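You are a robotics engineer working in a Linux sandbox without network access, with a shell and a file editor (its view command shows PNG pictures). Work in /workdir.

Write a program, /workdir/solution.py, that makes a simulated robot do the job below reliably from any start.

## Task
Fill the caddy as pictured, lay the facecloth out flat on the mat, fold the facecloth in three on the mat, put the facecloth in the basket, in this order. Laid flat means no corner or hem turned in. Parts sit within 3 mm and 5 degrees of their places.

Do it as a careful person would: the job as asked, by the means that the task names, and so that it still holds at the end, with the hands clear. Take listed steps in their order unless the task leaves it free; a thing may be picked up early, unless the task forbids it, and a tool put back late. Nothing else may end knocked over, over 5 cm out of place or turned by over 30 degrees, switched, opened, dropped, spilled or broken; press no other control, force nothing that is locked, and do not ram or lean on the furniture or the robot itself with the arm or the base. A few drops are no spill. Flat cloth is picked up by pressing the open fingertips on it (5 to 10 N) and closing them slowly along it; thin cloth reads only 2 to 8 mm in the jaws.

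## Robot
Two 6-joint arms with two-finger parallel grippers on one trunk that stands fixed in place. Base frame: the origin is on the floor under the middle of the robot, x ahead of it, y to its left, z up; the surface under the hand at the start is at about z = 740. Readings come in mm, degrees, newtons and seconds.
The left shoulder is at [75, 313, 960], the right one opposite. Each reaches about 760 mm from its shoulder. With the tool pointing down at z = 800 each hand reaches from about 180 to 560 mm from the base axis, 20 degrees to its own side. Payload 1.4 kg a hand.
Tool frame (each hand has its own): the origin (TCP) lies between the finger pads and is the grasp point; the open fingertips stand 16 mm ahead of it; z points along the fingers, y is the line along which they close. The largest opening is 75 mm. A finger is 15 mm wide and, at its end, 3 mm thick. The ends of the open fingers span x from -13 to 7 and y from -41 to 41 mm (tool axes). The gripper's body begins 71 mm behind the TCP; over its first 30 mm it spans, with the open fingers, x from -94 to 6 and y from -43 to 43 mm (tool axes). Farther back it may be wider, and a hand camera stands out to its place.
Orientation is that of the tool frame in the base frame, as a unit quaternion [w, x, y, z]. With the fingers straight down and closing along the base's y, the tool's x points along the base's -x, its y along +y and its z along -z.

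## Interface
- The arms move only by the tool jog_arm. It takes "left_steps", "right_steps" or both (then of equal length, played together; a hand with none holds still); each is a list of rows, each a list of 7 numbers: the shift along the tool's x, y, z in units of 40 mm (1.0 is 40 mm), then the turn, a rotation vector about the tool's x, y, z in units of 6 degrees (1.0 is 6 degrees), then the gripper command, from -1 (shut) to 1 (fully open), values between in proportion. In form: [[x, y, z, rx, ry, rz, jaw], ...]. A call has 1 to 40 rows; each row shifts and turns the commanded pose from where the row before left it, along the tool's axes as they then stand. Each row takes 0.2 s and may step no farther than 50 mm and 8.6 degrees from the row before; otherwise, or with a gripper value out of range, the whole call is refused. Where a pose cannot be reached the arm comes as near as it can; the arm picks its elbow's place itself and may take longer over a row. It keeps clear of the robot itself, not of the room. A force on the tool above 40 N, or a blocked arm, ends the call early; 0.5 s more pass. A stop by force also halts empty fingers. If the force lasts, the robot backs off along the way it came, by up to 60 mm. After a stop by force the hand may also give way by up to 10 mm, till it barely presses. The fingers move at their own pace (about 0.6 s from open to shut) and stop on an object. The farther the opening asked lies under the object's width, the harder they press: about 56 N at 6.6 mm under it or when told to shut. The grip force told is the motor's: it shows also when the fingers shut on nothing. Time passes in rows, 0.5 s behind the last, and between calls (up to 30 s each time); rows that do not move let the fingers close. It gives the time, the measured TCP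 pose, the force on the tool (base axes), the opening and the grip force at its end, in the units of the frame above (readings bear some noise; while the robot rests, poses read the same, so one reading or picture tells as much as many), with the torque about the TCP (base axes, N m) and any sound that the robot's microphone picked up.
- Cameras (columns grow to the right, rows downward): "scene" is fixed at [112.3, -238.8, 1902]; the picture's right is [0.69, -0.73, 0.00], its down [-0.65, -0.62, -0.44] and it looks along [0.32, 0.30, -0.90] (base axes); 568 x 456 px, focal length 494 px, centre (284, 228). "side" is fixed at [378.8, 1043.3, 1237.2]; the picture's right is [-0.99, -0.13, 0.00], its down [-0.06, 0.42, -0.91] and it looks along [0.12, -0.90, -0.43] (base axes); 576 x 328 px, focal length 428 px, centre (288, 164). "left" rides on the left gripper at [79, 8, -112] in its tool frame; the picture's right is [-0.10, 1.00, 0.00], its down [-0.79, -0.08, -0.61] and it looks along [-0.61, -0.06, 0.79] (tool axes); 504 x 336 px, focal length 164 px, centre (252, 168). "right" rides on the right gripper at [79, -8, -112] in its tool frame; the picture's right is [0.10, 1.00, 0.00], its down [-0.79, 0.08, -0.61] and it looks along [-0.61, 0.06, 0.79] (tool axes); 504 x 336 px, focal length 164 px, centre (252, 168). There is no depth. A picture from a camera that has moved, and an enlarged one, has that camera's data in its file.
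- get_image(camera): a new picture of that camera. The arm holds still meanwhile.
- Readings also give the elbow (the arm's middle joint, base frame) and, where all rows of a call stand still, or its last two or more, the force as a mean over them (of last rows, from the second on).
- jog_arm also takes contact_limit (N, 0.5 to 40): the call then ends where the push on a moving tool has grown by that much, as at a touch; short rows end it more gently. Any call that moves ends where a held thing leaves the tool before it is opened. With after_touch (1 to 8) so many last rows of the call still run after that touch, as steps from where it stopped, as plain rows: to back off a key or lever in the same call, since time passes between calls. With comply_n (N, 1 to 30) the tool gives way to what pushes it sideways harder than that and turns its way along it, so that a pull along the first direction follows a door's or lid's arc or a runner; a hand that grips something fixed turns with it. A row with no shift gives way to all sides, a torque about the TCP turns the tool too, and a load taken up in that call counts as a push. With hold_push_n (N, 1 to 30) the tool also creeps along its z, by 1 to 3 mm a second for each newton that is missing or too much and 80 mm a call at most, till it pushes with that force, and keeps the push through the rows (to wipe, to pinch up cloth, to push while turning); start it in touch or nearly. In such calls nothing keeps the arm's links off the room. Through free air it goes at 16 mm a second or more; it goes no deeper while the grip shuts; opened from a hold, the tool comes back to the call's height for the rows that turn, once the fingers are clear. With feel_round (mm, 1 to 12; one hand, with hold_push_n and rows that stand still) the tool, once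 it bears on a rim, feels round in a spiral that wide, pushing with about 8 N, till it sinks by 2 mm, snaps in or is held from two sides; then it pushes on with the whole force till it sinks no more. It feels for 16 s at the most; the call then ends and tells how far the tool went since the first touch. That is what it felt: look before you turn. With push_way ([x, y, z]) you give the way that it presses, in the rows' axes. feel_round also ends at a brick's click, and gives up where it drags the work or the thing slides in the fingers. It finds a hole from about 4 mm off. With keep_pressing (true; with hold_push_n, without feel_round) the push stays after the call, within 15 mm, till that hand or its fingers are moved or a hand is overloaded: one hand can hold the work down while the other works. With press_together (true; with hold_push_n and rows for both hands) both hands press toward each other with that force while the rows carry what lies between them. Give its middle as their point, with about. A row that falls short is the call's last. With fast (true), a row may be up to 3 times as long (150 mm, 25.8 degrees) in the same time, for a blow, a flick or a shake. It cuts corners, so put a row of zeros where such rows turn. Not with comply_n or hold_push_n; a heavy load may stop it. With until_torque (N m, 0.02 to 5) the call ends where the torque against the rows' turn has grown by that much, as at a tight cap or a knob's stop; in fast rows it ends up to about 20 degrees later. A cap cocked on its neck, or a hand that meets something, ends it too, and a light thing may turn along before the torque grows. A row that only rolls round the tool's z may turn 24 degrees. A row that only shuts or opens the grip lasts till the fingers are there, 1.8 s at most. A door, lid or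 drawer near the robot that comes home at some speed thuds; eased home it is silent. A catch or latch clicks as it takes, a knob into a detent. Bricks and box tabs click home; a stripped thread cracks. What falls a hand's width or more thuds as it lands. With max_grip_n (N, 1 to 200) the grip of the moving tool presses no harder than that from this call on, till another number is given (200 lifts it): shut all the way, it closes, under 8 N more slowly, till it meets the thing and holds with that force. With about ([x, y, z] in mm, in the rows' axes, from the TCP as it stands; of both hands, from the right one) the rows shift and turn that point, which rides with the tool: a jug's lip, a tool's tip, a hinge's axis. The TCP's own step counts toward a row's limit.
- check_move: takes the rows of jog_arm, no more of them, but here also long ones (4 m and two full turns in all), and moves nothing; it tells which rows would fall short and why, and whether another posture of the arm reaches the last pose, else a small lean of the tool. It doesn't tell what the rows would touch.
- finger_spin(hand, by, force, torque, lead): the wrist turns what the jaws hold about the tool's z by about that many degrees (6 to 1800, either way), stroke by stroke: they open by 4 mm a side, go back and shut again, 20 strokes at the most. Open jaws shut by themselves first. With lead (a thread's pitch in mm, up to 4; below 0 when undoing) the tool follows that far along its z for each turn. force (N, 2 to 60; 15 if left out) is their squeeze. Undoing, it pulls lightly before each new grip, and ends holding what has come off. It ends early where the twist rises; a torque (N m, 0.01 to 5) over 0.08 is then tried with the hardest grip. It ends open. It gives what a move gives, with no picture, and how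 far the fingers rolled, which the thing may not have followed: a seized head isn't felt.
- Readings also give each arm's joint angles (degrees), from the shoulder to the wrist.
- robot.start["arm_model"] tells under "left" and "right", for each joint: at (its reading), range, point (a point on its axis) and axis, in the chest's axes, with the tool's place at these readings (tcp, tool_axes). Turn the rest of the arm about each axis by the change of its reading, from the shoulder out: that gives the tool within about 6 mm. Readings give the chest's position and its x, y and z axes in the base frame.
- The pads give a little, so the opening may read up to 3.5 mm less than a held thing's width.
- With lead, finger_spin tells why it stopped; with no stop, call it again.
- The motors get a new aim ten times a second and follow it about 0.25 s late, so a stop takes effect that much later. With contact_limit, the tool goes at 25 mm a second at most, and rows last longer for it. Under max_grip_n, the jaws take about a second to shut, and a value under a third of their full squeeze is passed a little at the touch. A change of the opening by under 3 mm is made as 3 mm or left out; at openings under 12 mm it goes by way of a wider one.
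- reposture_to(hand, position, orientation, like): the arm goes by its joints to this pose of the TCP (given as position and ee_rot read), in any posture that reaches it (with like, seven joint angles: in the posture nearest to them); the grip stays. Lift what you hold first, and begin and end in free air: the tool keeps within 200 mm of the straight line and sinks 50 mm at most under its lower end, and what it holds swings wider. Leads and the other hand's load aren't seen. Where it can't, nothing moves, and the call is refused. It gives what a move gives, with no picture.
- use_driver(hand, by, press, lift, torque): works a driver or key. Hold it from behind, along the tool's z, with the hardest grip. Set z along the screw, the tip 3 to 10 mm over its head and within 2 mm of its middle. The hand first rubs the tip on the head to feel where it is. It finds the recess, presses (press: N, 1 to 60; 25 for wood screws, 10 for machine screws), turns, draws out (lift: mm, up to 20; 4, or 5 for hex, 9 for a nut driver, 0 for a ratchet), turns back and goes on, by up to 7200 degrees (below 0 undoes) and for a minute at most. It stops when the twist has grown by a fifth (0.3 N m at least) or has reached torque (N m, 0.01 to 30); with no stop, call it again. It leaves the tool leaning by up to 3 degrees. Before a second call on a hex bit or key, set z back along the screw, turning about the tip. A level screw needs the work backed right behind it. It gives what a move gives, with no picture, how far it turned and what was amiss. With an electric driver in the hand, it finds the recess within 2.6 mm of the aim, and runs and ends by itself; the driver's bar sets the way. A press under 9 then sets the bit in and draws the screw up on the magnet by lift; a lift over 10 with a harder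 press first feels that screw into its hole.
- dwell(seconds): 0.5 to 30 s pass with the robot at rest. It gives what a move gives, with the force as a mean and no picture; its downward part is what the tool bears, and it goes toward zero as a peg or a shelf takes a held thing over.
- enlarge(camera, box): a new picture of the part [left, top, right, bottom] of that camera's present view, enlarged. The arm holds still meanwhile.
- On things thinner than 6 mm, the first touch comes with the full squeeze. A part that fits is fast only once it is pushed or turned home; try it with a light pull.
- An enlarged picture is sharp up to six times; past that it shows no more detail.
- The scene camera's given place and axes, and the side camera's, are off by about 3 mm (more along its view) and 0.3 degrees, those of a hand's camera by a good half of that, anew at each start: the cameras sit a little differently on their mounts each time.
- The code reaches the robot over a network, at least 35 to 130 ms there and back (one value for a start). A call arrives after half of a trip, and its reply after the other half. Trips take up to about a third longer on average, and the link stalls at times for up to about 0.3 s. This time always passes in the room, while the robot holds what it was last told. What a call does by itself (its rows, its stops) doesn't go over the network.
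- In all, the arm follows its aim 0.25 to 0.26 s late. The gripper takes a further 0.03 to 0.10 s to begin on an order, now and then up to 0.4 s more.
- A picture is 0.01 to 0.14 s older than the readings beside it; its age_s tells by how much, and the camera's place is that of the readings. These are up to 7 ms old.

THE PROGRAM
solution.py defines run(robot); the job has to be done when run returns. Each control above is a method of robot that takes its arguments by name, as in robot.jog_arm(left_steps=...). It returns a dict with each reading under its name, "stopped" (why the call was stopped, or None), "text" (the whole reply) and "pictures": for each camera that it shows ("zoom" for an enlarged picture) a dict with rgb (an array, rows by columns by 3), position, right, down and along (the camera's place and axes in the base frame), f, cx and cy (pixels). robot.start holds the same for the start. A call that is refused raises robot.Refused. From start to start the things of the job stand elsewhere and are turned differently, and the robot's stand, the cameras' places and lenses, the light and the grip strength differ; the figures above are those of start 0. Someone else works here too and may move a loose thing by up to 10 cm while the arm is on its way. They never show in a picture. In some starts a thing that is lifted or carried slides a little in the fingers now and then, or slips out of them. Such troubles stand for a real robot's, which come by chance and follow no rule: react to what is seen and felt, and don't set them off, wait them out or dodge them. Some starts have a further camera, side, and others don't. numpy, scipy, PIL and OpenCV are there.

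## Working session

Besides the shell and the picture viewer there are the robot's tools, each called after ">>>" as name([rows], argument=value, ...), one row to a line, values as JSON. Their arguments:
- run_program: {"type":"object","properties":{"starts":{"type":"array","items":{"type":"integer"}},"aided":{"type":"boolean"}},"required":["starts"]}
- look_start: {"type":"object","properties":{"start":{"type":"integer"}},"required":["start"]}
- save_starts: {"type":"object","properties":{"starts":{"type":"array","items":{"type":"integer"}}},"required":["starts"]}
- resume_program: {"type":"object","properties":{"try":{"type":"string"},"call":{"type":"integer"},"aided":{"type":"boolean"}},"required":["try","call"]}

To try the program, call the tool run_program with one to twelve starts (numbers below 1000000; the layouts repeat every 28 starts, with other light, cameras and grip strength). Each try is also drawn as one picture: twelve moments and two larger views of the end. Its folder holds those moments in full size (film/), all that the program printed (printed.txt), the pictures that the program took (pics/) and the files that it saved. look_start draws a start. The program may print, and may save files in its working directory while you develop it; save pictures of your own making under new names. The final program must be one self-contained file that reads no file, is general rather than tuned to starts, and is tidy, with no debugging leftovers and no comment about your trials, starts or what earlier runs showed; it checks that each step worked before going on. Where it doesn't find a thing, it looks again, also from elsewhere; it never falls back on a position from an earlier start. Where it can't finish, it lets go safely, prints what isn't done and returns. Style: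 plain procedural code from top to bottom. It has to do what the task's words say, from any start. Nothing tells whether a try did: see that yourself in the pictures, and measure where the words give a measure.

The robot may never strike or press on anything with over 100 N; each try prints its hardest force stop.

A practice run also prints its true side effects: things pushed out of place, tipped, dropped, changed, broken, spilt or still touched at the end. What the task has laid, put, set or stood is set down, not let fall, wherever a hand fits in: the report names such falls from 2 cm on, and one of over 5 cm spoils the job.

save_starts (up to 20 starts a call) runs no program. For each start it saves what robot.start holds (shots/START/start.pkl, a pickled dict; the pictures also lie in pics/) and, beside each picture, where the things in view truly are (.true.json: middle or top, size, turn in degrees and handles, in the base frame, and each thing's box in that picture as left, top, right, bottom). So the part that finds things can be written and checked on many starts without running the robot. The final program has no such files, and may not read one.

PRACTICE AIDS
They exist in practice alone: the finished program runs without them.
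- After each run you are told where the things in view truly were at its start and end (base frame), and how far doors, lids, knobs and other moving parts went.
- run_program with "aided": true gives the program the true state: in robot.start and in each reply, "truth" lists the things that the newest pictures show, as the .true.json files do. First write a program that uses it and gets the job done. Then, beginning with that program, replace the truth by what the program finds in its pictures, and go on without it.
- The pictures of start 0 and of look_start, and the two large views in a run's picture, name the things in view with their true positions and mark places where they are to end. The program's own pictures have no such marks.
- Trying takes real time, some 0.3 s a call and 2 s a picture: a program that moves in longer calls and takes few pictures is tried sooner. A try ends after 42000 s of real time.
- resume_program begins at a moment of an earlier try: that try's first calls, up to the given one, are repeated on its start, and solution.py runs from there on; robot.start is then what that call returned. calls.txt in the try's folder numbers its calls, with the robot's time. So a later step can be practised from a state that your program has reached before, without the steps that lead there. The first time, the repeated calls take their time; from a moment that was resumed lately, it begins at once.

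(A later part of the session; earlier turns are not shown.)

```bash
cd /workdir && cat src/p5_items.py src/p6_plan.py
```

```text
# ---------------------------------------------------------------- the toiletries

# Each has its origin at the middle of its foot, and its x along the longer side of its pocket.
ORANGE, PINK, BLUE, GOLD, WHITE, LABEL = 3, 4, 5, 6, 7, 8
ITEMS = {"shampoo": (ORANGE, vec(28, 28, 77)), "lotion": (WHITE, vec(28, 28, 77)),
         "soap": (PINK, vec(50, 18, 48)), "dental kit": (BLUE, vec(25, 20, 85))}
BOTTLES = ("shampoo", "lotion")
SHOULDER, NECK, CAP_RADIUS = 57.0, 64.0, 9.5
POCKET_FLOOR = TABLE + 6


def colour_share(kind, c):
    """How surely (0 to 1) a balanced colour is of this kind."""
    red, yellow = -greenness(c), (c[..., 1] - c[..., 2]) / (lightness(c) + 0.05)
    if kind == ORANGE:
        return ramp(red, 0.12, 0.3) * ramp(yellow, 0.0, 0.04) * ramp(red - yellow, 0.0, 0.1)
    if kind == PINK:
        return ramp(red, 0.1, 0.2) * ramp(-yellow, -0.04, 0.0)
    if kind == BLUE:
        return ramp(-yellow, 0.05, 0.15) * ramp(-red, 0.0, 0.05)
    if kind == GOLD:
        return ramp(yellow, 0.16, 0.3) * ramp(red, -0.02, 0.06) * ramp(yellow - red, -0.1, 0.05) * ramp(lightness(c), 0.12, 0.2)
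    return ramp(-np.abs(red), -0.24, -0.12) * ramp(-np.abs(yellow), -0.29, -0.2) * ramp(lightness(c), 0.17, 0.3)


def item_score(kinds, inner, outer, step):
    """Edge strength for the outline of a toiletry; about 1 is clear."""
    value = np.zeros(inner.shape[:-1])
    for kind in np.unique(kinds):
        colour = ORANGE if kind == LABEL else kind
        inside = colour_share(colour, inner) * (1 - colour_share(colour, outer) * (0.0 if kind == WHITE else 0.85))
        value = np.where(kinds == kind, np.maximum(inside, colour_share(WHITE, inner) * (kind == LABEL)), value)
    return value * np.linalg.norm(step, axis=-1) / (lightness(inner + outer) * 0.08 + 0.04)


def item_parts(name):
    """Upright prisms (colour, corners, foot, top) that make up the item."""
    colour, size = ITEMS[name]
    if name in BOTTLES:
        ring = circle(1.0, 0, 36)[:, 0, :2]
        return [(colour, ring * size[0] / 2, 0.0, SHOULDER), (GOLD, ring * CAP_RADIUS, NECK, size[2])]
    return [(colour, size[:2] / 2 * [[1, 1], [-1, 1], [-1, -1], [1, -1]], 0.0, size[2])]


def prism_edges(corners, foot, top, kind):
    """Points on a prism's edges, with their kind and the faces (a point and the normal) to their left and right."""
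    edges, faces = [], []
    for before, a, b in zip(np.roll(corners, 1, 0), corners, np.roll(corners, -1, 0)):
        normal, earlier = np.cross(at(b - a, 0), UP), np.cross(at(a - before, 0), UP)
        for p, q, left, right in ((at(a, top), at(b, top), UP, normal), (at(a, foot), at(b, foot), normal, -UP),
                                  (at(a, foot), at(a, top), earlier, normal)):
            edges.append(segment(p, q, 2.5 if p[2] != q[2] else 1.5))
            faces.append(np.tile([left, right], (len(edges[-1]), 1, 1)))
    edges = np.concatenate(edges)
    return edges, np.concatenate(faces), np.where((kind == ORANGE) & (np.abs(edges[:, 0, 2] - 28) < 16), LABEL, kind)


ITEM_EDGES = {name: [np.concatenate(column) for column in
                     zip(*[prism_edges(corners, foot, top, kind) for kind, corners, foot, top in item_parts(name)])]
              for name in ITEMS}


def item_edges(cam, name, pose):
    """The item's edges, and which of them form its outline as this camera sees it."""
    edges, faces, kinds = ITEM_EDGES[name]
    origin, R = pose
    eye = R.T @ (cam["position"] - origin) - edges[:, 0]
    left, right = ((faces[:, k] * eye).sum(1) > 0 for k in (0, 1))
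    eye /= np.linalg.norm(eye, axis=1, keepdims=True)
    outline = (left != right) & (np.abs((eye * edges[:, 1]).sum(1)) < 0.95)
    if name in BOTTLES:
        outline &= ~np.isin(edges[:, 0, 2], (SHOULDER, NECK)) | (eye[:, 2] > 0.9)
    edges = posed(edges, origin, R)
    edges[right, 1] *= -1
    return cam, edges, kinds, outline & ((edges[:, 0] - cam["position"]) @ cam["along"] > 25)


def resting_ways(name):
    """Orientations in which the item can rest on a table, each with the height of its middle; upright comes first."""
    size = ITEMS[name][1]
    ways = [(np.eye(3), size[2] / 2), (rot([np.pi / 2, 0, 0]), size[1] / 2)]
    return ways + [(rot([0, np.pi / 2, 0]), size[0] / 2)] * (name == "dental kit")


def resting_pose(name, way, x, floor):
    """The pose of an item that rests this way with its middle over x[:2], turned by x[2]."""
    R, height = resting_ways(name)[way]
    R = turn(x[2]) @ R
    return at(x, floor + height) - R[:, 2] * ITEMS[name][1][2] / 2, R


def resting_place(name, pose):
    """The way in which the item rests at this pose, and the place (x, y, yaw) of its middle."""
    way = int(np.argmax([abs(R[2] @ pose[1][2]) for R, _ in resting_ways(name)]))
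    return way, np.r_[middle(name, pose)[:2], heading((pose[1] @ resting_ways(name)[way][0].T)[:, 0])]


def middle(name, pose):
    return pose[0] + pose[1][:, 2] * ITEMS[name][1][2] / 2


def upright(pose):
    return pose[1][2, 2] > 0.95


def beyond(points, place, size):
    """How far the points lie outside a rectangle of this size at place (x, y, yaw); below 0 inside."""
    local = (np.asarray(points)[..., :2] - place[:2]) @ turn(place[2])[:2, :2]
    return (np.abs(local) - np.array(size) / 2).max(-1)


def floor_under(p):
    if beyond(p, S["caddy"], CADDY_SIZE) < -4:
        return CADDY_TOP
    return MAT_TOP if beyond(p, S["mat"], MAT_SIZE) < 0 else TABLE


def in_work_area(p):
    """Whether this place is on the table, in front of the instruction cards."""
    return -260 < p[0] - S["mat"][0] < 215 and -250 < p[1] - S["mat"][1] < 620


def colour_blobs(cam, image, kind, area):
    """Centres (pixels) of the patches of this colour that cover at least so many square mm, largest first."""
    mask = ndimage.binary_opening(colour_share(kind, cv2.GaussianBlur(image, (0, 0), 0.8)) > 0.5, np.ones((2, 2)))
    _, _, stats, centres = cv2.connectedComponentsWithStats(mask.astype(np.uint8))
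    places = on_level(cam, centres + 0.5, TABLE + 40)
    sizes = stats[:, 4] * ((places - cam["position"]) @ cam["along"] / cam["f"]) ** 2
    return [centres[i] + 0.5 for i in np.argsort(-sizes) if i and sizes[i] > area and in_work_area(places[i])]


def outline_share(kinds, found):
    """How much of the outline was found; a bottle's cap and body count equally."""
    shares = [found[part].sum() / max(12, part.sum()) for part in (kinds == GOLD, kinds != GOLD) if part.any()]
    return float(np.mean(shares)) if shares else 0.0


def fit_resting(cam, image, name, way, guess, reach=6.0):
    """Fit a resting item near the guess (x, y, yaw). Returns its pose and the share of its outline that was found."""
    floor = floor_under(guess)
    scale = cam["f"] / norm(at(guess, TABLE + 30) - cam["position"])
    x, kinds, found, _ = fit_edges(image, lambda x: item_edges(cam, name, resting_pose(name, way, x, floor + x[3])),
                                   np.r_[guess, 0], [10, 10, 15, 1.2],
                                   np.geomspace(max(3, reach * scale), max(2, 1.8 * scale), 4), item_score)
    return resting_pose(name, way, x, floor + x[3]), outline_share(kinds, found)


def search_item(cam, name, wider=None):
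    """The pose of a loose item anywhere in this picture, standing or lying, or None; and how well it fits."""
    image, (colour, size) = balanced(cam, wider), ITEMS[name]
    marks = [(GOLD, 50, 70.0)] * (name in BOTTLES) + [(colour, 200, size[2] * 0.55)] * (colour != WHITE)
    best, most = None, 0.45 if colour == WHITE else 0.33
    for pixel, mark in [(pixel, mark) for kind, area, mark in marks for pixel in colour_blobs(cam, image, kind, area)[:8]]:
        for way in range(len(resting_ways(name))):
            guesses = []
            for yaw in np.arange(0, 360 if way else 1, 12) if name in BOTTLES else np.arange(0, 180, 15):
                origin, R = resting_pose(name, way, vec(0, 0, yaw), floor_under(on_level(cam, pixel, TABLE + 40)))
                spot = origin + R[:, 2] * mark
                x = np.r_[(on_level(cam, pixel, spot[2]) - spot)[:2], yaw]
                gap = max(1.5, 3 * cam["f"] / norm(at(x, TABLE) - cam["position"]))
                model = item_edges(cam, name, (origin + at(x, 0), R))
                guesses.append((edge_support(image, *model, item_score, gap) / (model[3].sum() + 1), x))
            for support, x in sorted(guesses, key=lambda guess: -guess[0])[:2]:
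                pose, share = fit_resting(cam, image, name, way, x) if support > 0.08 else (None, 0)
                share -= 0.08 * (way > 0)
                if share > most and (name not in BOTTLES or body_is_orange(cam, image, pose) == (colour == ORANGE)):
                    best, most = pose, share
    debug_fit("search", cam, name, best, most)  # dbg
    return best, most


def body_is_orange(cam, image, pose):
    points = np.array([circle(12, z, 16)[:, 0] for z in range(6, 62, 5)]) @ pose[1].T + pose[0]
    return colour_share(ORANGE, sample(image, project(cam, points))).mean() > 0.15


# ---------------------------------------------------------------- planning a grasp

def hand_points(width):
    """Points on the fingers, the gripper's body and its camera at this opening (tool frame of the left hand)."""
    points = []
    for up, front, thick in ((0, -13, 4), (10, -20, 6), (20, -27, 8), (30, -34, 10), (40, -42, 13), (50, -52, 16),
                             (62, -72, 21), (75, -94, 23)):
        points += [(x, side * (width / 2 + out), 16 - up) for x in np.linspace(front, 7, 3 + up // 8)
                   for side in (-1, 1) for out in (0, thick)]
    points += [(x, y, z) for x in np.linspace(-94, 10, 8) for y in np.linspace(-55, 55, 9) for z in (-68, -100)]
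    points += [(x, y, z) for x in (20, 35, 50, 65, 80, 97) for y in (-6, 8, 22) for z in (-100, -130)]
    return np.array(points, float)


def item_points(name):
    """Points on the body of an item, in its own frame."""
    _, corners, _, top = item_parts(name)[0]
    ring = corners[::3] if name in BOTTLES else np.concatenate(rectangle(*ITEMS[name][1][:2], 0, 6))[:, 0, :2]
    return np.array([at(p, z) for p in ring for z in (0, top / 2, top)])


def gap_to_item(points, name, pose):
    local = (points - pose[0]) @ pose[1]
    size = ITEMS[name][1]
    if name in BOTTLES:
        radial = np.hypot(local[..., 0], local[..., 1])
        return np.minimum(np.maximum(radial - size[0] / 2, np.maximum(local[..., 2] - NECK + 3, -local[..., 2])),
                          np.maximum(radial - CAP_RADIUS, np.abs(local[..., 2] - size[2] / 2) - size[2] / 2))
    return (np.abs(local - [0, 0, size[2] / 2]) - size / 2).max(-1)


def gap_to_things(points, skip=None):
    """The least gap from these points to the caddy, the cards behind it and every item but one."""
    gaps = [np.maximum(S["mat"][0] + 225 - points[..., 0], points[..., 2] - TABLE - 260),
            np.maximum(beyond(points, S["caddy"], CADDY_SIZE), points[..., 2] - CADDY_TOP)]
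    gaps += [gap_to_item(points, name, pose) for name, pose in item_poses().items() if name != skip]
    return float(np.min(gaps))


def seat(name):
    """The pose of the item in its pocket."""
    R = turn(S["caddy"][2])
    return at(S["caddy"], POCKET_FLOOR) + R[:, 1] * POCKETS[name][0], R


def item_poses():
    return {name: seat(name) if name in S["seated"] else pose for name, pose in S["items"].items()
            if pose is not None or name in S["seated"]}


def grasp_width(name, pose, R):
    size = ITEMS[name][1]
    return size[0] if name in BOTTLES else float(np.abs(pose[1].T @ R[:, 1]) @ size)


def grasps(name, pose, pitch, every):
    """Tool poses that hold a standing or lying item, each with the width held."""
    if upright(pose):
        yaws = np.arange(-120, 121, 15.0) if name in BOTTLES else heading(pose[1][:, 0]) + np.arange(0, 360, every)
        point = pose[0] + UP * {"soap": 39, "dental kit": 58}.get(name, 44)
    else:
        yaws = heading(pose[1][:, 2]) + vec(0, 180)
        point = at(pose[0] + pose[1][:, 2] * (32 if name == "soap" else 42), floor_under(middle(name, pose)))
        point[2] += 17 if pitch > 20 else 15
    for yaw in yaws:
        R = attitude(yaw, pitch)
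        yield (point - R @ vec(-4, 0, 7), R), grasp_width(name, pose, R)


def pose_merit(name, pose, width, lift, enough):
    """How good a place this is for the hand: below 0 if it cannot go there, else the higher the roomier."""
    points = hand_points(width) @ pose[1].T + pose[0]
    gap = gap_to_things(points, name)
    if gap < min(2.0, enough / 4) or points[:, 2].min() < TABLE + 1:
        return -1.0
    room = min(solve("left", *p)[1] for p in (pose, raised(pose, lift)))
    swivel = abs(wrap(yaw_of(pose) - heading(from_shoulder("left", pose[0]))))
    return -1.0 if room < 5 else 1 + min(gap, enough) / enough * 3 + min(room, 10) / 10 - min(swivel, 120) / 120


def like_goals(name, pose, goal, held):
    """The goal, turned about the vertical in all the ways that serve as well."""
    if upright(goal) and (name in BOTTLES or not upright(pose)):
        yaws = (S["caddy"][2] + vec(0, 10, -10, 45, 60, -60, -30) if upright(pose)
                else heading(from_shoulder("left", goal[0])) + vec(0, 45, -45, 100, -100))
        return [(goal[0], turn(yaw - yaw_of(combined(goal, held))) @ goal[1]) for yaw in yaws]
    return [goal, (goal[0], goal[1] @ turn(180))]


def plan_transfer(name, pose, goals, pitches=(5, 12, 19, 26, 32, 38, 44), every=180, enough=10):
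    """A grasp for the item with which the hand can also set it at one of these poses: (grasp, width, goal) or None."""
    best, most = None, 0.0
    for pitch in pitches:
        if most > 9.6 - abs(pitch) / 25:
            break
        places = {}
        for grasp, width in grasps(name, pose, pitch, every):
            merit = pose_merit(name, grasp, width + 16, 45, 10) - abs(pitch) / 100
            held = combined(inverted(pose), grasp)
            for goal in [like for goal in goals for like in like_goals(name, pose, goal, held)] if merit > -0.5 else []:
                place = combined(goal, held)
                key = tuple(np.round(np.r_[place[0], 20 * place[1].ravel(), width]))
                if key not in places:
                    places[key] = pose_merit(name, place, width + 4, 50, enough)
                if places[key] > 0 and merit + places[key] - abs(pitch) * 0.03 > most:
                    best, most = (grasp, width, goal), merit + places[key] - abs(pitch) * 0.03
    return best


def free_spots(name):
    """Upright poses on clear parts of the mat, the easiest for the left hand first."""
    spots = [at(S["mat"][:2] + [dx, dy], MAT_TOP) for dx in (-120, -70, -20) for dy in (120, 60, 0, -60)]
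    gaps = [gap_to_things(p + UP * vec(5, 25)[:, None], name) for p in spots]
    spots = [p for p, gap in zip(spots, gaps) if gap >= min(70, max(gaps))]
    return [(p, turn(S["caddy"][2])) for p in sorted(spots, key=lambda p: abs(norm(from_shoulder("left", p)) - 380))[:4]]


def plan_seating(name):
    pose = S["items"][name]
    return plan_transfer(name, pose, [seat(name)], enough=2.4) if upright(pose) else None


def plan_setting_aside(name):
    """A transfer to the mat that leaves the item easier to take: stood up and squared, or at least turned."""
    pose, spots = S["items"][name], free_spots(name)
    if upright(pose):
        return plan_transfer(name, pose, spots, every=90)
    way = resting_place(name, pose)[0]
    across = heading(resting_ways(name)[way][0][:, 2])
    turned = [resting_pose(name, way, np.r_[p[:2], heading(from_shoulder("left", p)) + swivel - across], p[2])
              for p, _ in spots for swivel in (103, -103)]
    return plan_transfer(name, pose, spots, (-36, 42)) or plan_transfer(name, pose, turned, (0, 12, 24, 32))


def in_the_way(name, planner):
    """The loose item without which the planner would find a way, or None."""
    items = S["items"]
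    for other in [other for other in items if other not in (name, *S["seated"]) and items[other] is not None]:
        S["items"] = {**items, other: None}
        plan = planner(name)
        S["items"] = items
        if plan is not None:
            return other
    return None


def next_transfer(name):
    """What brings this item nearer to its pocket: (the item to move, its plan, whether that seats it) or None."""
    for planner in (plan_seating, plan_setting_aside):
        plan = planner(name)
        if plan is not None:
            return name, plan, planner is plan_seating
        other = in_the_way(name, planner)
        plan = other and plan_setting_aside(other)
        if plan is not None:
            return other, plan, False
    return None
```

```bash
cd /workdir && cat src/p7_caddy.py src/pz_run.py
```

```text
# ---------------------------------------------------------------- seeing the toiletries closely

def item_box(name, pose, margin=0.0):
    size = ITEMS[name][1]
    corners = np.array([[a, b, c] for a in (-1, 1) for b in (-1, 1) for c in (-1, 1)]) * (size / 2 + margin)
    return corners @ pose[1].T + middle(name, pose)


def locate_item(cam, name):
    """The pose of an item in this picture, or None. One that fits poorly is looked at more closely."""
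    pose, share = search_item(cam, name)
    if pose is not None and share < 0.75:
        closer = scene_view(block(middle(name, pose), 80, 80, TABLE + 85))
        return search_item(closer, name, S["scene"])[0] or pose
    return pose


def survey_items():
    """Find the items that are not yet in the caddy, but for one that the hand has just found from close by."""
    known = [*S["seated"], S.pop("just found", None)]
    missing = [name for name in ITEMS if name not in known]
    areas = [block(S["mat"][:2] + [-30, y], 210, 230, TABLE + 60) for y in (330, 40)]
    for cam in views_of(S["mat"][:2] + [-30, 300], areas):
        S["items"].update({name: locate_item(cam, name) for name in missing})
        missing = [name for name in missing if S["items"][name] is None]
        if not missing:
            return


def sight_item(name):
    """The item's pose as the left hand's camera has it, or None unless it rests as and where it was last seen."""
    pose = S["items"][name]
    sight_landmarks("left")
    cam = hand_view("left", item_box(name, pose, 16))
    seen, share = fit_resting(cam, balanced(cam, S["wide view"]), name, *resting_place(name, pose), 9)
    debug_fit("sight", cam, name, seen, share)  # dbg
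    share *= norm(middle(name, seen) - middle(name, pose)) < 12
    if share < 0.7:
        otherwise, better = search_item(cam, name, S["wide view"])
        if better > max(0.5, share + 0.2):
            S["items"][name], S["just found"] = otherwise, name
            return None
    return seen if share > 0.4 else None


def moved(pose, x):
    return pose[0] + x[:3], rot(np.radians(x[3:6])) @ pose[1]


def fit_loosely(cam, image, name, pose, spread, reach, lowest):
    """Fit an item that may be shifted and tilted any way; only its outline above the height lowest is used."""
    def model(x):
        _, edges, kinds, visible = item_edges(cam, name, moved(pose, x))
        return cam, edges, kinds, visible & (edges[:, 0, 2] > lowest)

    scale = cam["f"] / norm(pose[0] - cam["position"])
    x, kinds, found, _ = fit_edges(image, model, np.zeros(6), spread, np.geomspace(max(3, reach * scale), 2.5, 5), item_score)
    return moved(pose, x), outline_share(kinds[kinds != GOLD], found[kinds != GOLD])


def shadow_mask(cam, bodies, margin=9):
    """The pixels that these convex bodies, given by their corners, cover."""
    mask = np.zeros(cam["rgb"].shape[:2], np.uint8)
    for corners in bodies:
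        if ((corners - cam["position"]) @ cam["along"]).min() > 10:
            cv2.fillConvexPoly(mask, cv2.convexHull(project(cam, corners).astype(np.int32)), 1)
    return cv2.dilate(mask, np.ones((margin, margin), np.uint8)).astype(np.float32)


def item_hull(name, pose):
    return [np.array([at(p, z) for p in corners for z in (foot, top)]) @ pose[1].T + pose[0]
            for _, corners, foot, top in item_parts(name)]


def sight_at_pocket(name, guesses, spread, lowest=-np.inf):
    """Measure in one picture how an item near one of these poses stands to its pocket. Returns its pose, or None.

    The pose is given as if the caddy stood just where it is believed to, so that the arm's errors drop out.
    """
    pivot = at(seat(name)[0], CADDY_TOP)
    cam = hand_view("left", np.r_[item_box(name, guesses[0], 8), block(pivot, 40, 60, CADDY_TOP, S["caddy"][2])])
    image, scale = balanced(cam), cam["f"] / norm(pivot - cam["position"])
    view = nudged(cam, S["offset"], pivot)
    debug_case(view, name, guesses[0], spread, lowest)  # dbg
    fits = [(*fit_loosely(view, image, name, guess, np.array(spread) * slack, 4 * slack, lowest), doubt)
            for guess in guesses for slack, doubt in ((1, 0), (2, 0.05), (4, 0.12))]
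    pose, share, _ = max(fits, key=lambda fit: fit[1] - fit[2])
    print("  fits", [round(f[1], 2) for f in fits])  # dbg
    debug_fit("held", view, name, pose, share)  # dbg
    others = [hull for other, p in item_poses().items() if other != name for hull in item_hull(other, p)]
    mask = shadow_mask(view, item_hull(name, pose) + others)

    def model(x):
        shifted, edges, kinds, visible = landmark_edges(nudged(view, x, pivot), caddy=S["caddy"])
        return shifted, edges, kinds, visible & (sample(mask, project(shifted, edges[None, :, 0]))[0] < 0.5)

    fits = [fit_edges(image, model, np.zeros(6), [4, 4, 3, 0.4, 0.4, 1.5], np.geomspace(r * scale, 2.5, 6), landmark_score)
            for r in (3, 9)]
    x, _, found, _ = max(fits, key=lambda fit: fit[2].sum())
    debug_caddy(model(x), x, found)  # dbg
    if share < (0.42 if ITEMS[name][0] == WHITE else 0.25) or found.sum() < max(15, 0.25 * len(found)):
        return None
    S["offset"] = S["offset"] + x
    Q = rot(np.radians(x[3:]))
    return pivot + x[:3] + Q @ (pose[0] - pivot), Q @ pose[1]


def pocket_state(name):
    """What the left hand's camera shows of the item at its pocket: "seated", "askew" or "absent"."""
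    foot, R = seat(name)
    wedged = [(foot + 12 * UP - way * 7 * R[:, 0], R @ rot([0, way * 0.44, 0])) for way in (-1, 1) if name not in BOTTLES]
    seen = sight_at_pocket(name, [(foot, R)] + wedged, [1.5, 1.5, 2, 2, 2, 2], CADDY_TOP + 2)
    print("seated", name, None if seen is None else (seen[0] - seat(name)[0], np.degrees(rotvec(seen[1]))), true_item(name))  # dbg
    if seen is None:
        return "absent"
    off = seen[0] - foot
    return "seated" if norm(off[:2]) < 4.5 and -9 < off[2] < 4 and seen[1][2, 2] > 0.99 else "askew"


def inspect_pocket(name):
    """Go and look at the item's pocket."""
    views = [(seat(name)[0] + UP * 100, attitude(S["caddy"][2], pitch)) for pitch in range(10, 50, 5)]
    travel("left", next((view for view in views if reachable("left", [view])), views[-1]), {"left": 60})
    sight_landmarks("left")
    S["offset"] = np.zeros(6)
    return pocket_state(name)


# ---------------------------------------------------------------- filling the caddy

ITEM_GRIP = 22.0            # newtons: firm, but kind to a carton


def holding(width):
    return abs(opening("left") - width + 1) < 4.5


def travel(hand, goal, jaws=None, height=890):
    """Go over everything on the table to this pose. Returns why it stopped early, or None."""
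    rise([hand], height)
    over = raised(goal, max(0, height - goal[0][2]))
    out = unit(from_shoulder(hand, goal[0]))
    choices = [(at(over[0][:2] - back * out, over[0][2]), rot(np.radians(lean) * vec(out[1], -out[0], 0)) @ goal[1])
               for back in (0, 20, 40) for lean in (0, 5, 10, 20)]
    return (move({hand: [next((pose for pose in choices if reachable(hand, [pose], 2)), goal)]}, jaws, straight=False)
            or move({hand: [goal]}, speed=150, still=1))


def take(name, grasp, width):
    """Bring the hand over the item and look again; grip it if it is still there. Returns its pose in the tool frame."""
    expected = S["items"][name]
    hover = raised(grasp, max(40, item_box(name, expected)[:, 2].max() + 32 - grasp[0][2]))
    if travel("left", hover, {"left": width + 16}):
        return None
    seen = sight_item(name)
    if seen is None:
        return None
    if name in BOTTLES and upright(seen):
        seen = seen[0], expected[1]
    grasp = combined(seen, combined(inverted(expected), grasp))
    settle({"left": (at(grasp[0], hover[0][2]), grasp[1])}, 2.5, 3)
    if creep({"left": raised(grasp, 10)}):
        return None
    settle({"left": grasp}, 1.8, 3)
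    held = combined(inverted(tool_pose("left")), seen)
    grip({"left": 0}, max_grip_n=ITEM_GRIP)
    show("left", "gripped")  # dbg
    if not holding(width):
        grip({"left": width + 16})
        return None
    held[0][1] = 0
    return held


def carry_height(name, held, start, end, width):
    """The least height above the table at which hand and item pass everything on the way from start to end."""
    points = np.r_[hand_points(width), item_points(name) @ held[1].T + held[0]]
    for height in (45, 60, 75, 100, 120):
        (P0, R0), (P1, R1) = (combined((at(pose[0], TABLE + height), pose[1]), inverted(held)) for pose in (start, end))
        gaps = [gap_to_things(points @ (R0 @ rot(s * rotvec(R0.T @ R1))).T + P0 + s * (P1 - P0), name) for s in np.linspace(0, 1, 25)]
        if min(gaps[2:20]) > 13 and min(gaps) > 2:
            break
    return height


def carry(name, held, goal, width):
    """Carry the held item, no higher than need be, to above the goal. Returns whether it got there in the hand."""
    start = combined(tool_pose("left"), held)
    height = carry_height(name, held, start, goal, width)
    way = [combined((at(pose[0], TABLE + height), pose[1]), inverted(held)) for pose in (start, goal)]
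    stopped = move({"left": way}, speed=120)
    print("carry", height, stopped, opening("left"), true_item(name))  # dbg
    return not stopped and holding(width)


def insert(name, gripped, goal, width):
    """Put the held item into its pocket. Returns whether it went all the way down.

    It is brought over the pocket by sight, leaning so that one corner dips in, and is then
    swept against the pocket's walls and righted.
    """
    size, square, held = ITEMS[name][1], name not in BOTTLES, gripped
    rim = at(goal[0], CADDY_TOP)
    ahead = at(direction(yaw_of(combined(goal, inverted(held)))), 0)
    aside = np.cross(UP, ahead)
    lean = np.radians(7.0 * square * ahead - (5.0 if name == "soap" else 7.5) * aside)
    dip = size[0] / 2 * abs(lean @ aside) + size[1] / 2 * abs(lean @ ahead)

    def tool_at(onward, left, deep, share):
        Q = rot(share * lean)
        return combined((rim + onward * ahead + left * aside - deep * Q[:, 2], Q @ goal[1]), inverted(held))

    def foot():
        """How far the item's foot is ahead of the pocket's middle, to the left of it, and below its rim."""
        return np.array([ahead, aside, -UP]) @ (combined(tool_pose("left"), held)[0] - rim)

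    move({"left": [tool_at(0, 0, -17 - dip, 1)]}, speed=100)
    for onward, left, across in ((4.5, 3, 0), (6.5, 4.5, 2), (3, 1.5, -2), (6, 2, 3), (4, 5.5, -3)):
        left, sweep = (left, -5.0) if square else (across, -across)
        settle({"left": tool_at(0, 0, -15 - dip, 1)}, 3, 2, held[0])
        tool, S["offset"] = tool_pose("left"), np.zeros(6)
        seen = sight_at_pocket(name, [combined(tool, gripped)], [2.5, 1.5, 1.3, 1.5, 3, 1.5]) if holding(width) else None
        if seen is None:
            return False
        print("held change", combined(inverted(tool), seen)[0] - held[0], np.degrees(rotvec(combined(inverted(tool), seen)[1] @ held[1].T)), "foot", seen[0] - rim, true_item(name))  # dbg
        held = combined(inverted(tool), seen)
        if not square:
            goal = goal[0], turn(heading(ahead) - yaw_of(combined(goal, inverted(held)))) @ goal[1]
        settle({"left": tool_at(onward, left, -dip - 4, 1)}, 1.3, 4, held[0])
        creep({"left": tool_at(onward, left, 5, 1)}, held[0])
        print(" touch", foot())  # dbg
        touch = foot()[2]
        for firmness in (1.0, 1.7):
            if foot()[2] < touch + 2:
                creep({"left": tool_at(-6 * firmness, sweep * firmness, foot()[2] + 3, 1)}, held[0])
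                print(" slid", foot())  # dbg
        for where in ((-2.5, sweep / 2, 11, 1), (-1.5, sweep / 3, 13, 0.5), (0, 0, 14, 0)):
            creep({"left": tool_at(*where)}, held[0])
            print(" right", foot())  # dbg
        print("swept", name, combined(tool_pose("left"), held)[0] - rim, true_item(name), S["reply"]["clock"])  # dbg
        if foot()[2] > 9:
            for deep in (19, 25):
                creep({"left": tool_at(0, 0, deep, 0)}, held[0], insist=True)
            print("sunk", combined(tool_pose("left"), held)[0] - rim, true_item(name), S["reply"]["left_wrist_force"])  # dbg
            if foot()[2] < 18:
                press("left", 7, 12, feel_round=3)
                renew_aim("left", angles("left"))
                print("after feel", combined(tool_pose("left"), held)[0] - rim, true_item(name), S["reply"]["clock"], S["reply"]["left_wrist_force"])  # dbg
            if foot()[2] > 15:
                return holding(width)
        print("BLOCKED", foot())  # dbg
        creep({"left": raised(tool_pose("left"), 12 + max(0, foot()[2]))})
    return False


def let_go(width):
    """Open the left hand just enough and draw it straight up."""
    P, R = tool_pose("left")
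    grip({"left": width + 6})
    creep({"left": (P + UP * 12, R)})
    creep({"left": (P + UP * 38, R)})


def set_down(name, held, goal, width):
    """Set the held item down at this pose."""
    carry(name, held, goal, width)
    if holding(width):
        settle({"left": raised(combined(goal, inverted(held)), 7)}, 3, 2)
        press("left", 2, 10)
        renew_aim("left", angles("left"))
        let_go(width + 6)


def transfer(name, plan, into_pocket):
    """Carry out a plan. Returns whether the item is then seen in its pocket."""
    grasp, width, goal = plan
    print("PLAN", name, into_pocket, round(yaw_of(grasp)), round(pitch_of(grasp)), goal[0], upright(goal), S["reply"]["clock"])  # dbg
    held = take(name, grasp, width)
    if held is None:
        print("NOT TAKEN", true_item(name))  # dbg
        return False
    if into_pocket and carry(name, held, goal, width) and insert(name, held, goal, width):
        let_go(width)
        return pocket_state(name) == "seated"
    if holding(width):
        print("SET DOWN")  # dbg
        set_down(name, held, (free_spots(name)[0][0], goal[1]) if into_pocket else goal, width)
    return False


def take_out(name):
    """Lift an item that sticks askew in its pocket out again and stand it on the mat. Returns whether it was gripped."""
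    spot = free_spots(name)[0]
    plan = plan_transfer(name, spot, [seat(name)], enough=2.4)
    print("TAKE OUT", name, plan is not None)  # dbg
    if plan is None:
        return False
    grasp, width, goal = plan
    held = combined(inverted(grasp), spot)
    grasp = combined(goal, inverted(held))
    travel("left", raised(grasp, 62), {"left": width + 10})
    for height in (62, 30, 3):
        settle({"left": raised(grasp, height)}, 1.8, 3)
    grip({"left": 0}, max_grip_n=ITEM_GRIP)
    if not holding(width):
        let_go(width)
        return False
    set_down(name, held, spot, width)
    return True


def fill(name):
    """Put one item into its pocket, looking afresh before every attempt. Returns whether it is seen there."""
    for _ in range(12):
        find_caddy()
        survey_items()
        pose = S["items"][name]
        state = inspect_pocket(name) if pose is None or beyond(pose[0], S["caddy"], CADDY_SIZE) < 0 else "absent"
        if state == "askew" and take_out(name):
            continue
        step = None if state == "seated" or pose is None else next_transfer(name)
        if state == "seated" or step is not None and transfer(*step):
            S["seated"].append(name)
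            return True
        if step is None: print("NO STEP", name, state, pose, true_item(name))  # dbg
    return False


# ---------------------------------------------------------------- the job

ROUNDS = 4                  # how often the cloth may be laid out afresh


def do_job():
    """Returns what is not done, or None."""
    if not (find_mat() and find_caddy() and find_basket()):
        return "the whole job: the mat, the caddy or the basket was not found"
    for hand in HANDS:
        if not calibrate(hand):
            return f"the whole job: the {hand} hand's camera could not make out the mat"
        park([hand])
    for name in ITEMS:
        if not fill(name):
            print("RESULT", name, "FAILED"); continue  # dbg
            return f"filling the caddy, from the {name} on, and all steps with the facecloth"
    checkpoint("caddy")  # dbg
    for _ in range(ROUNDS):
        undone = "laying the facecloth flat, folding it and putting it in the basket"
        cloth = lay_flat()
        if cloth is None:
            break
        checkpoint("flat")  # dbg
        undone = "folding the facecloth and putting it in the basket"
        cloth = fold_in_three(cloth)
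        if cloth is not None:
            checkpoint("folded")  # dbg
            undone = "putting the folded facecloth in the basket"
            if put_in_basket(cloth):
                return None
    return undone


def run(robot):
    begin(robot)
    try:
        undone = do_job()
    except robot.Refused as refusal:
        undone = f"the rest of the job, since a move was refused ({refusal})"
        lower_and_release(HANDS)
    park()
    print("Done." if undone is None else f"Not done: {undone}.")
```

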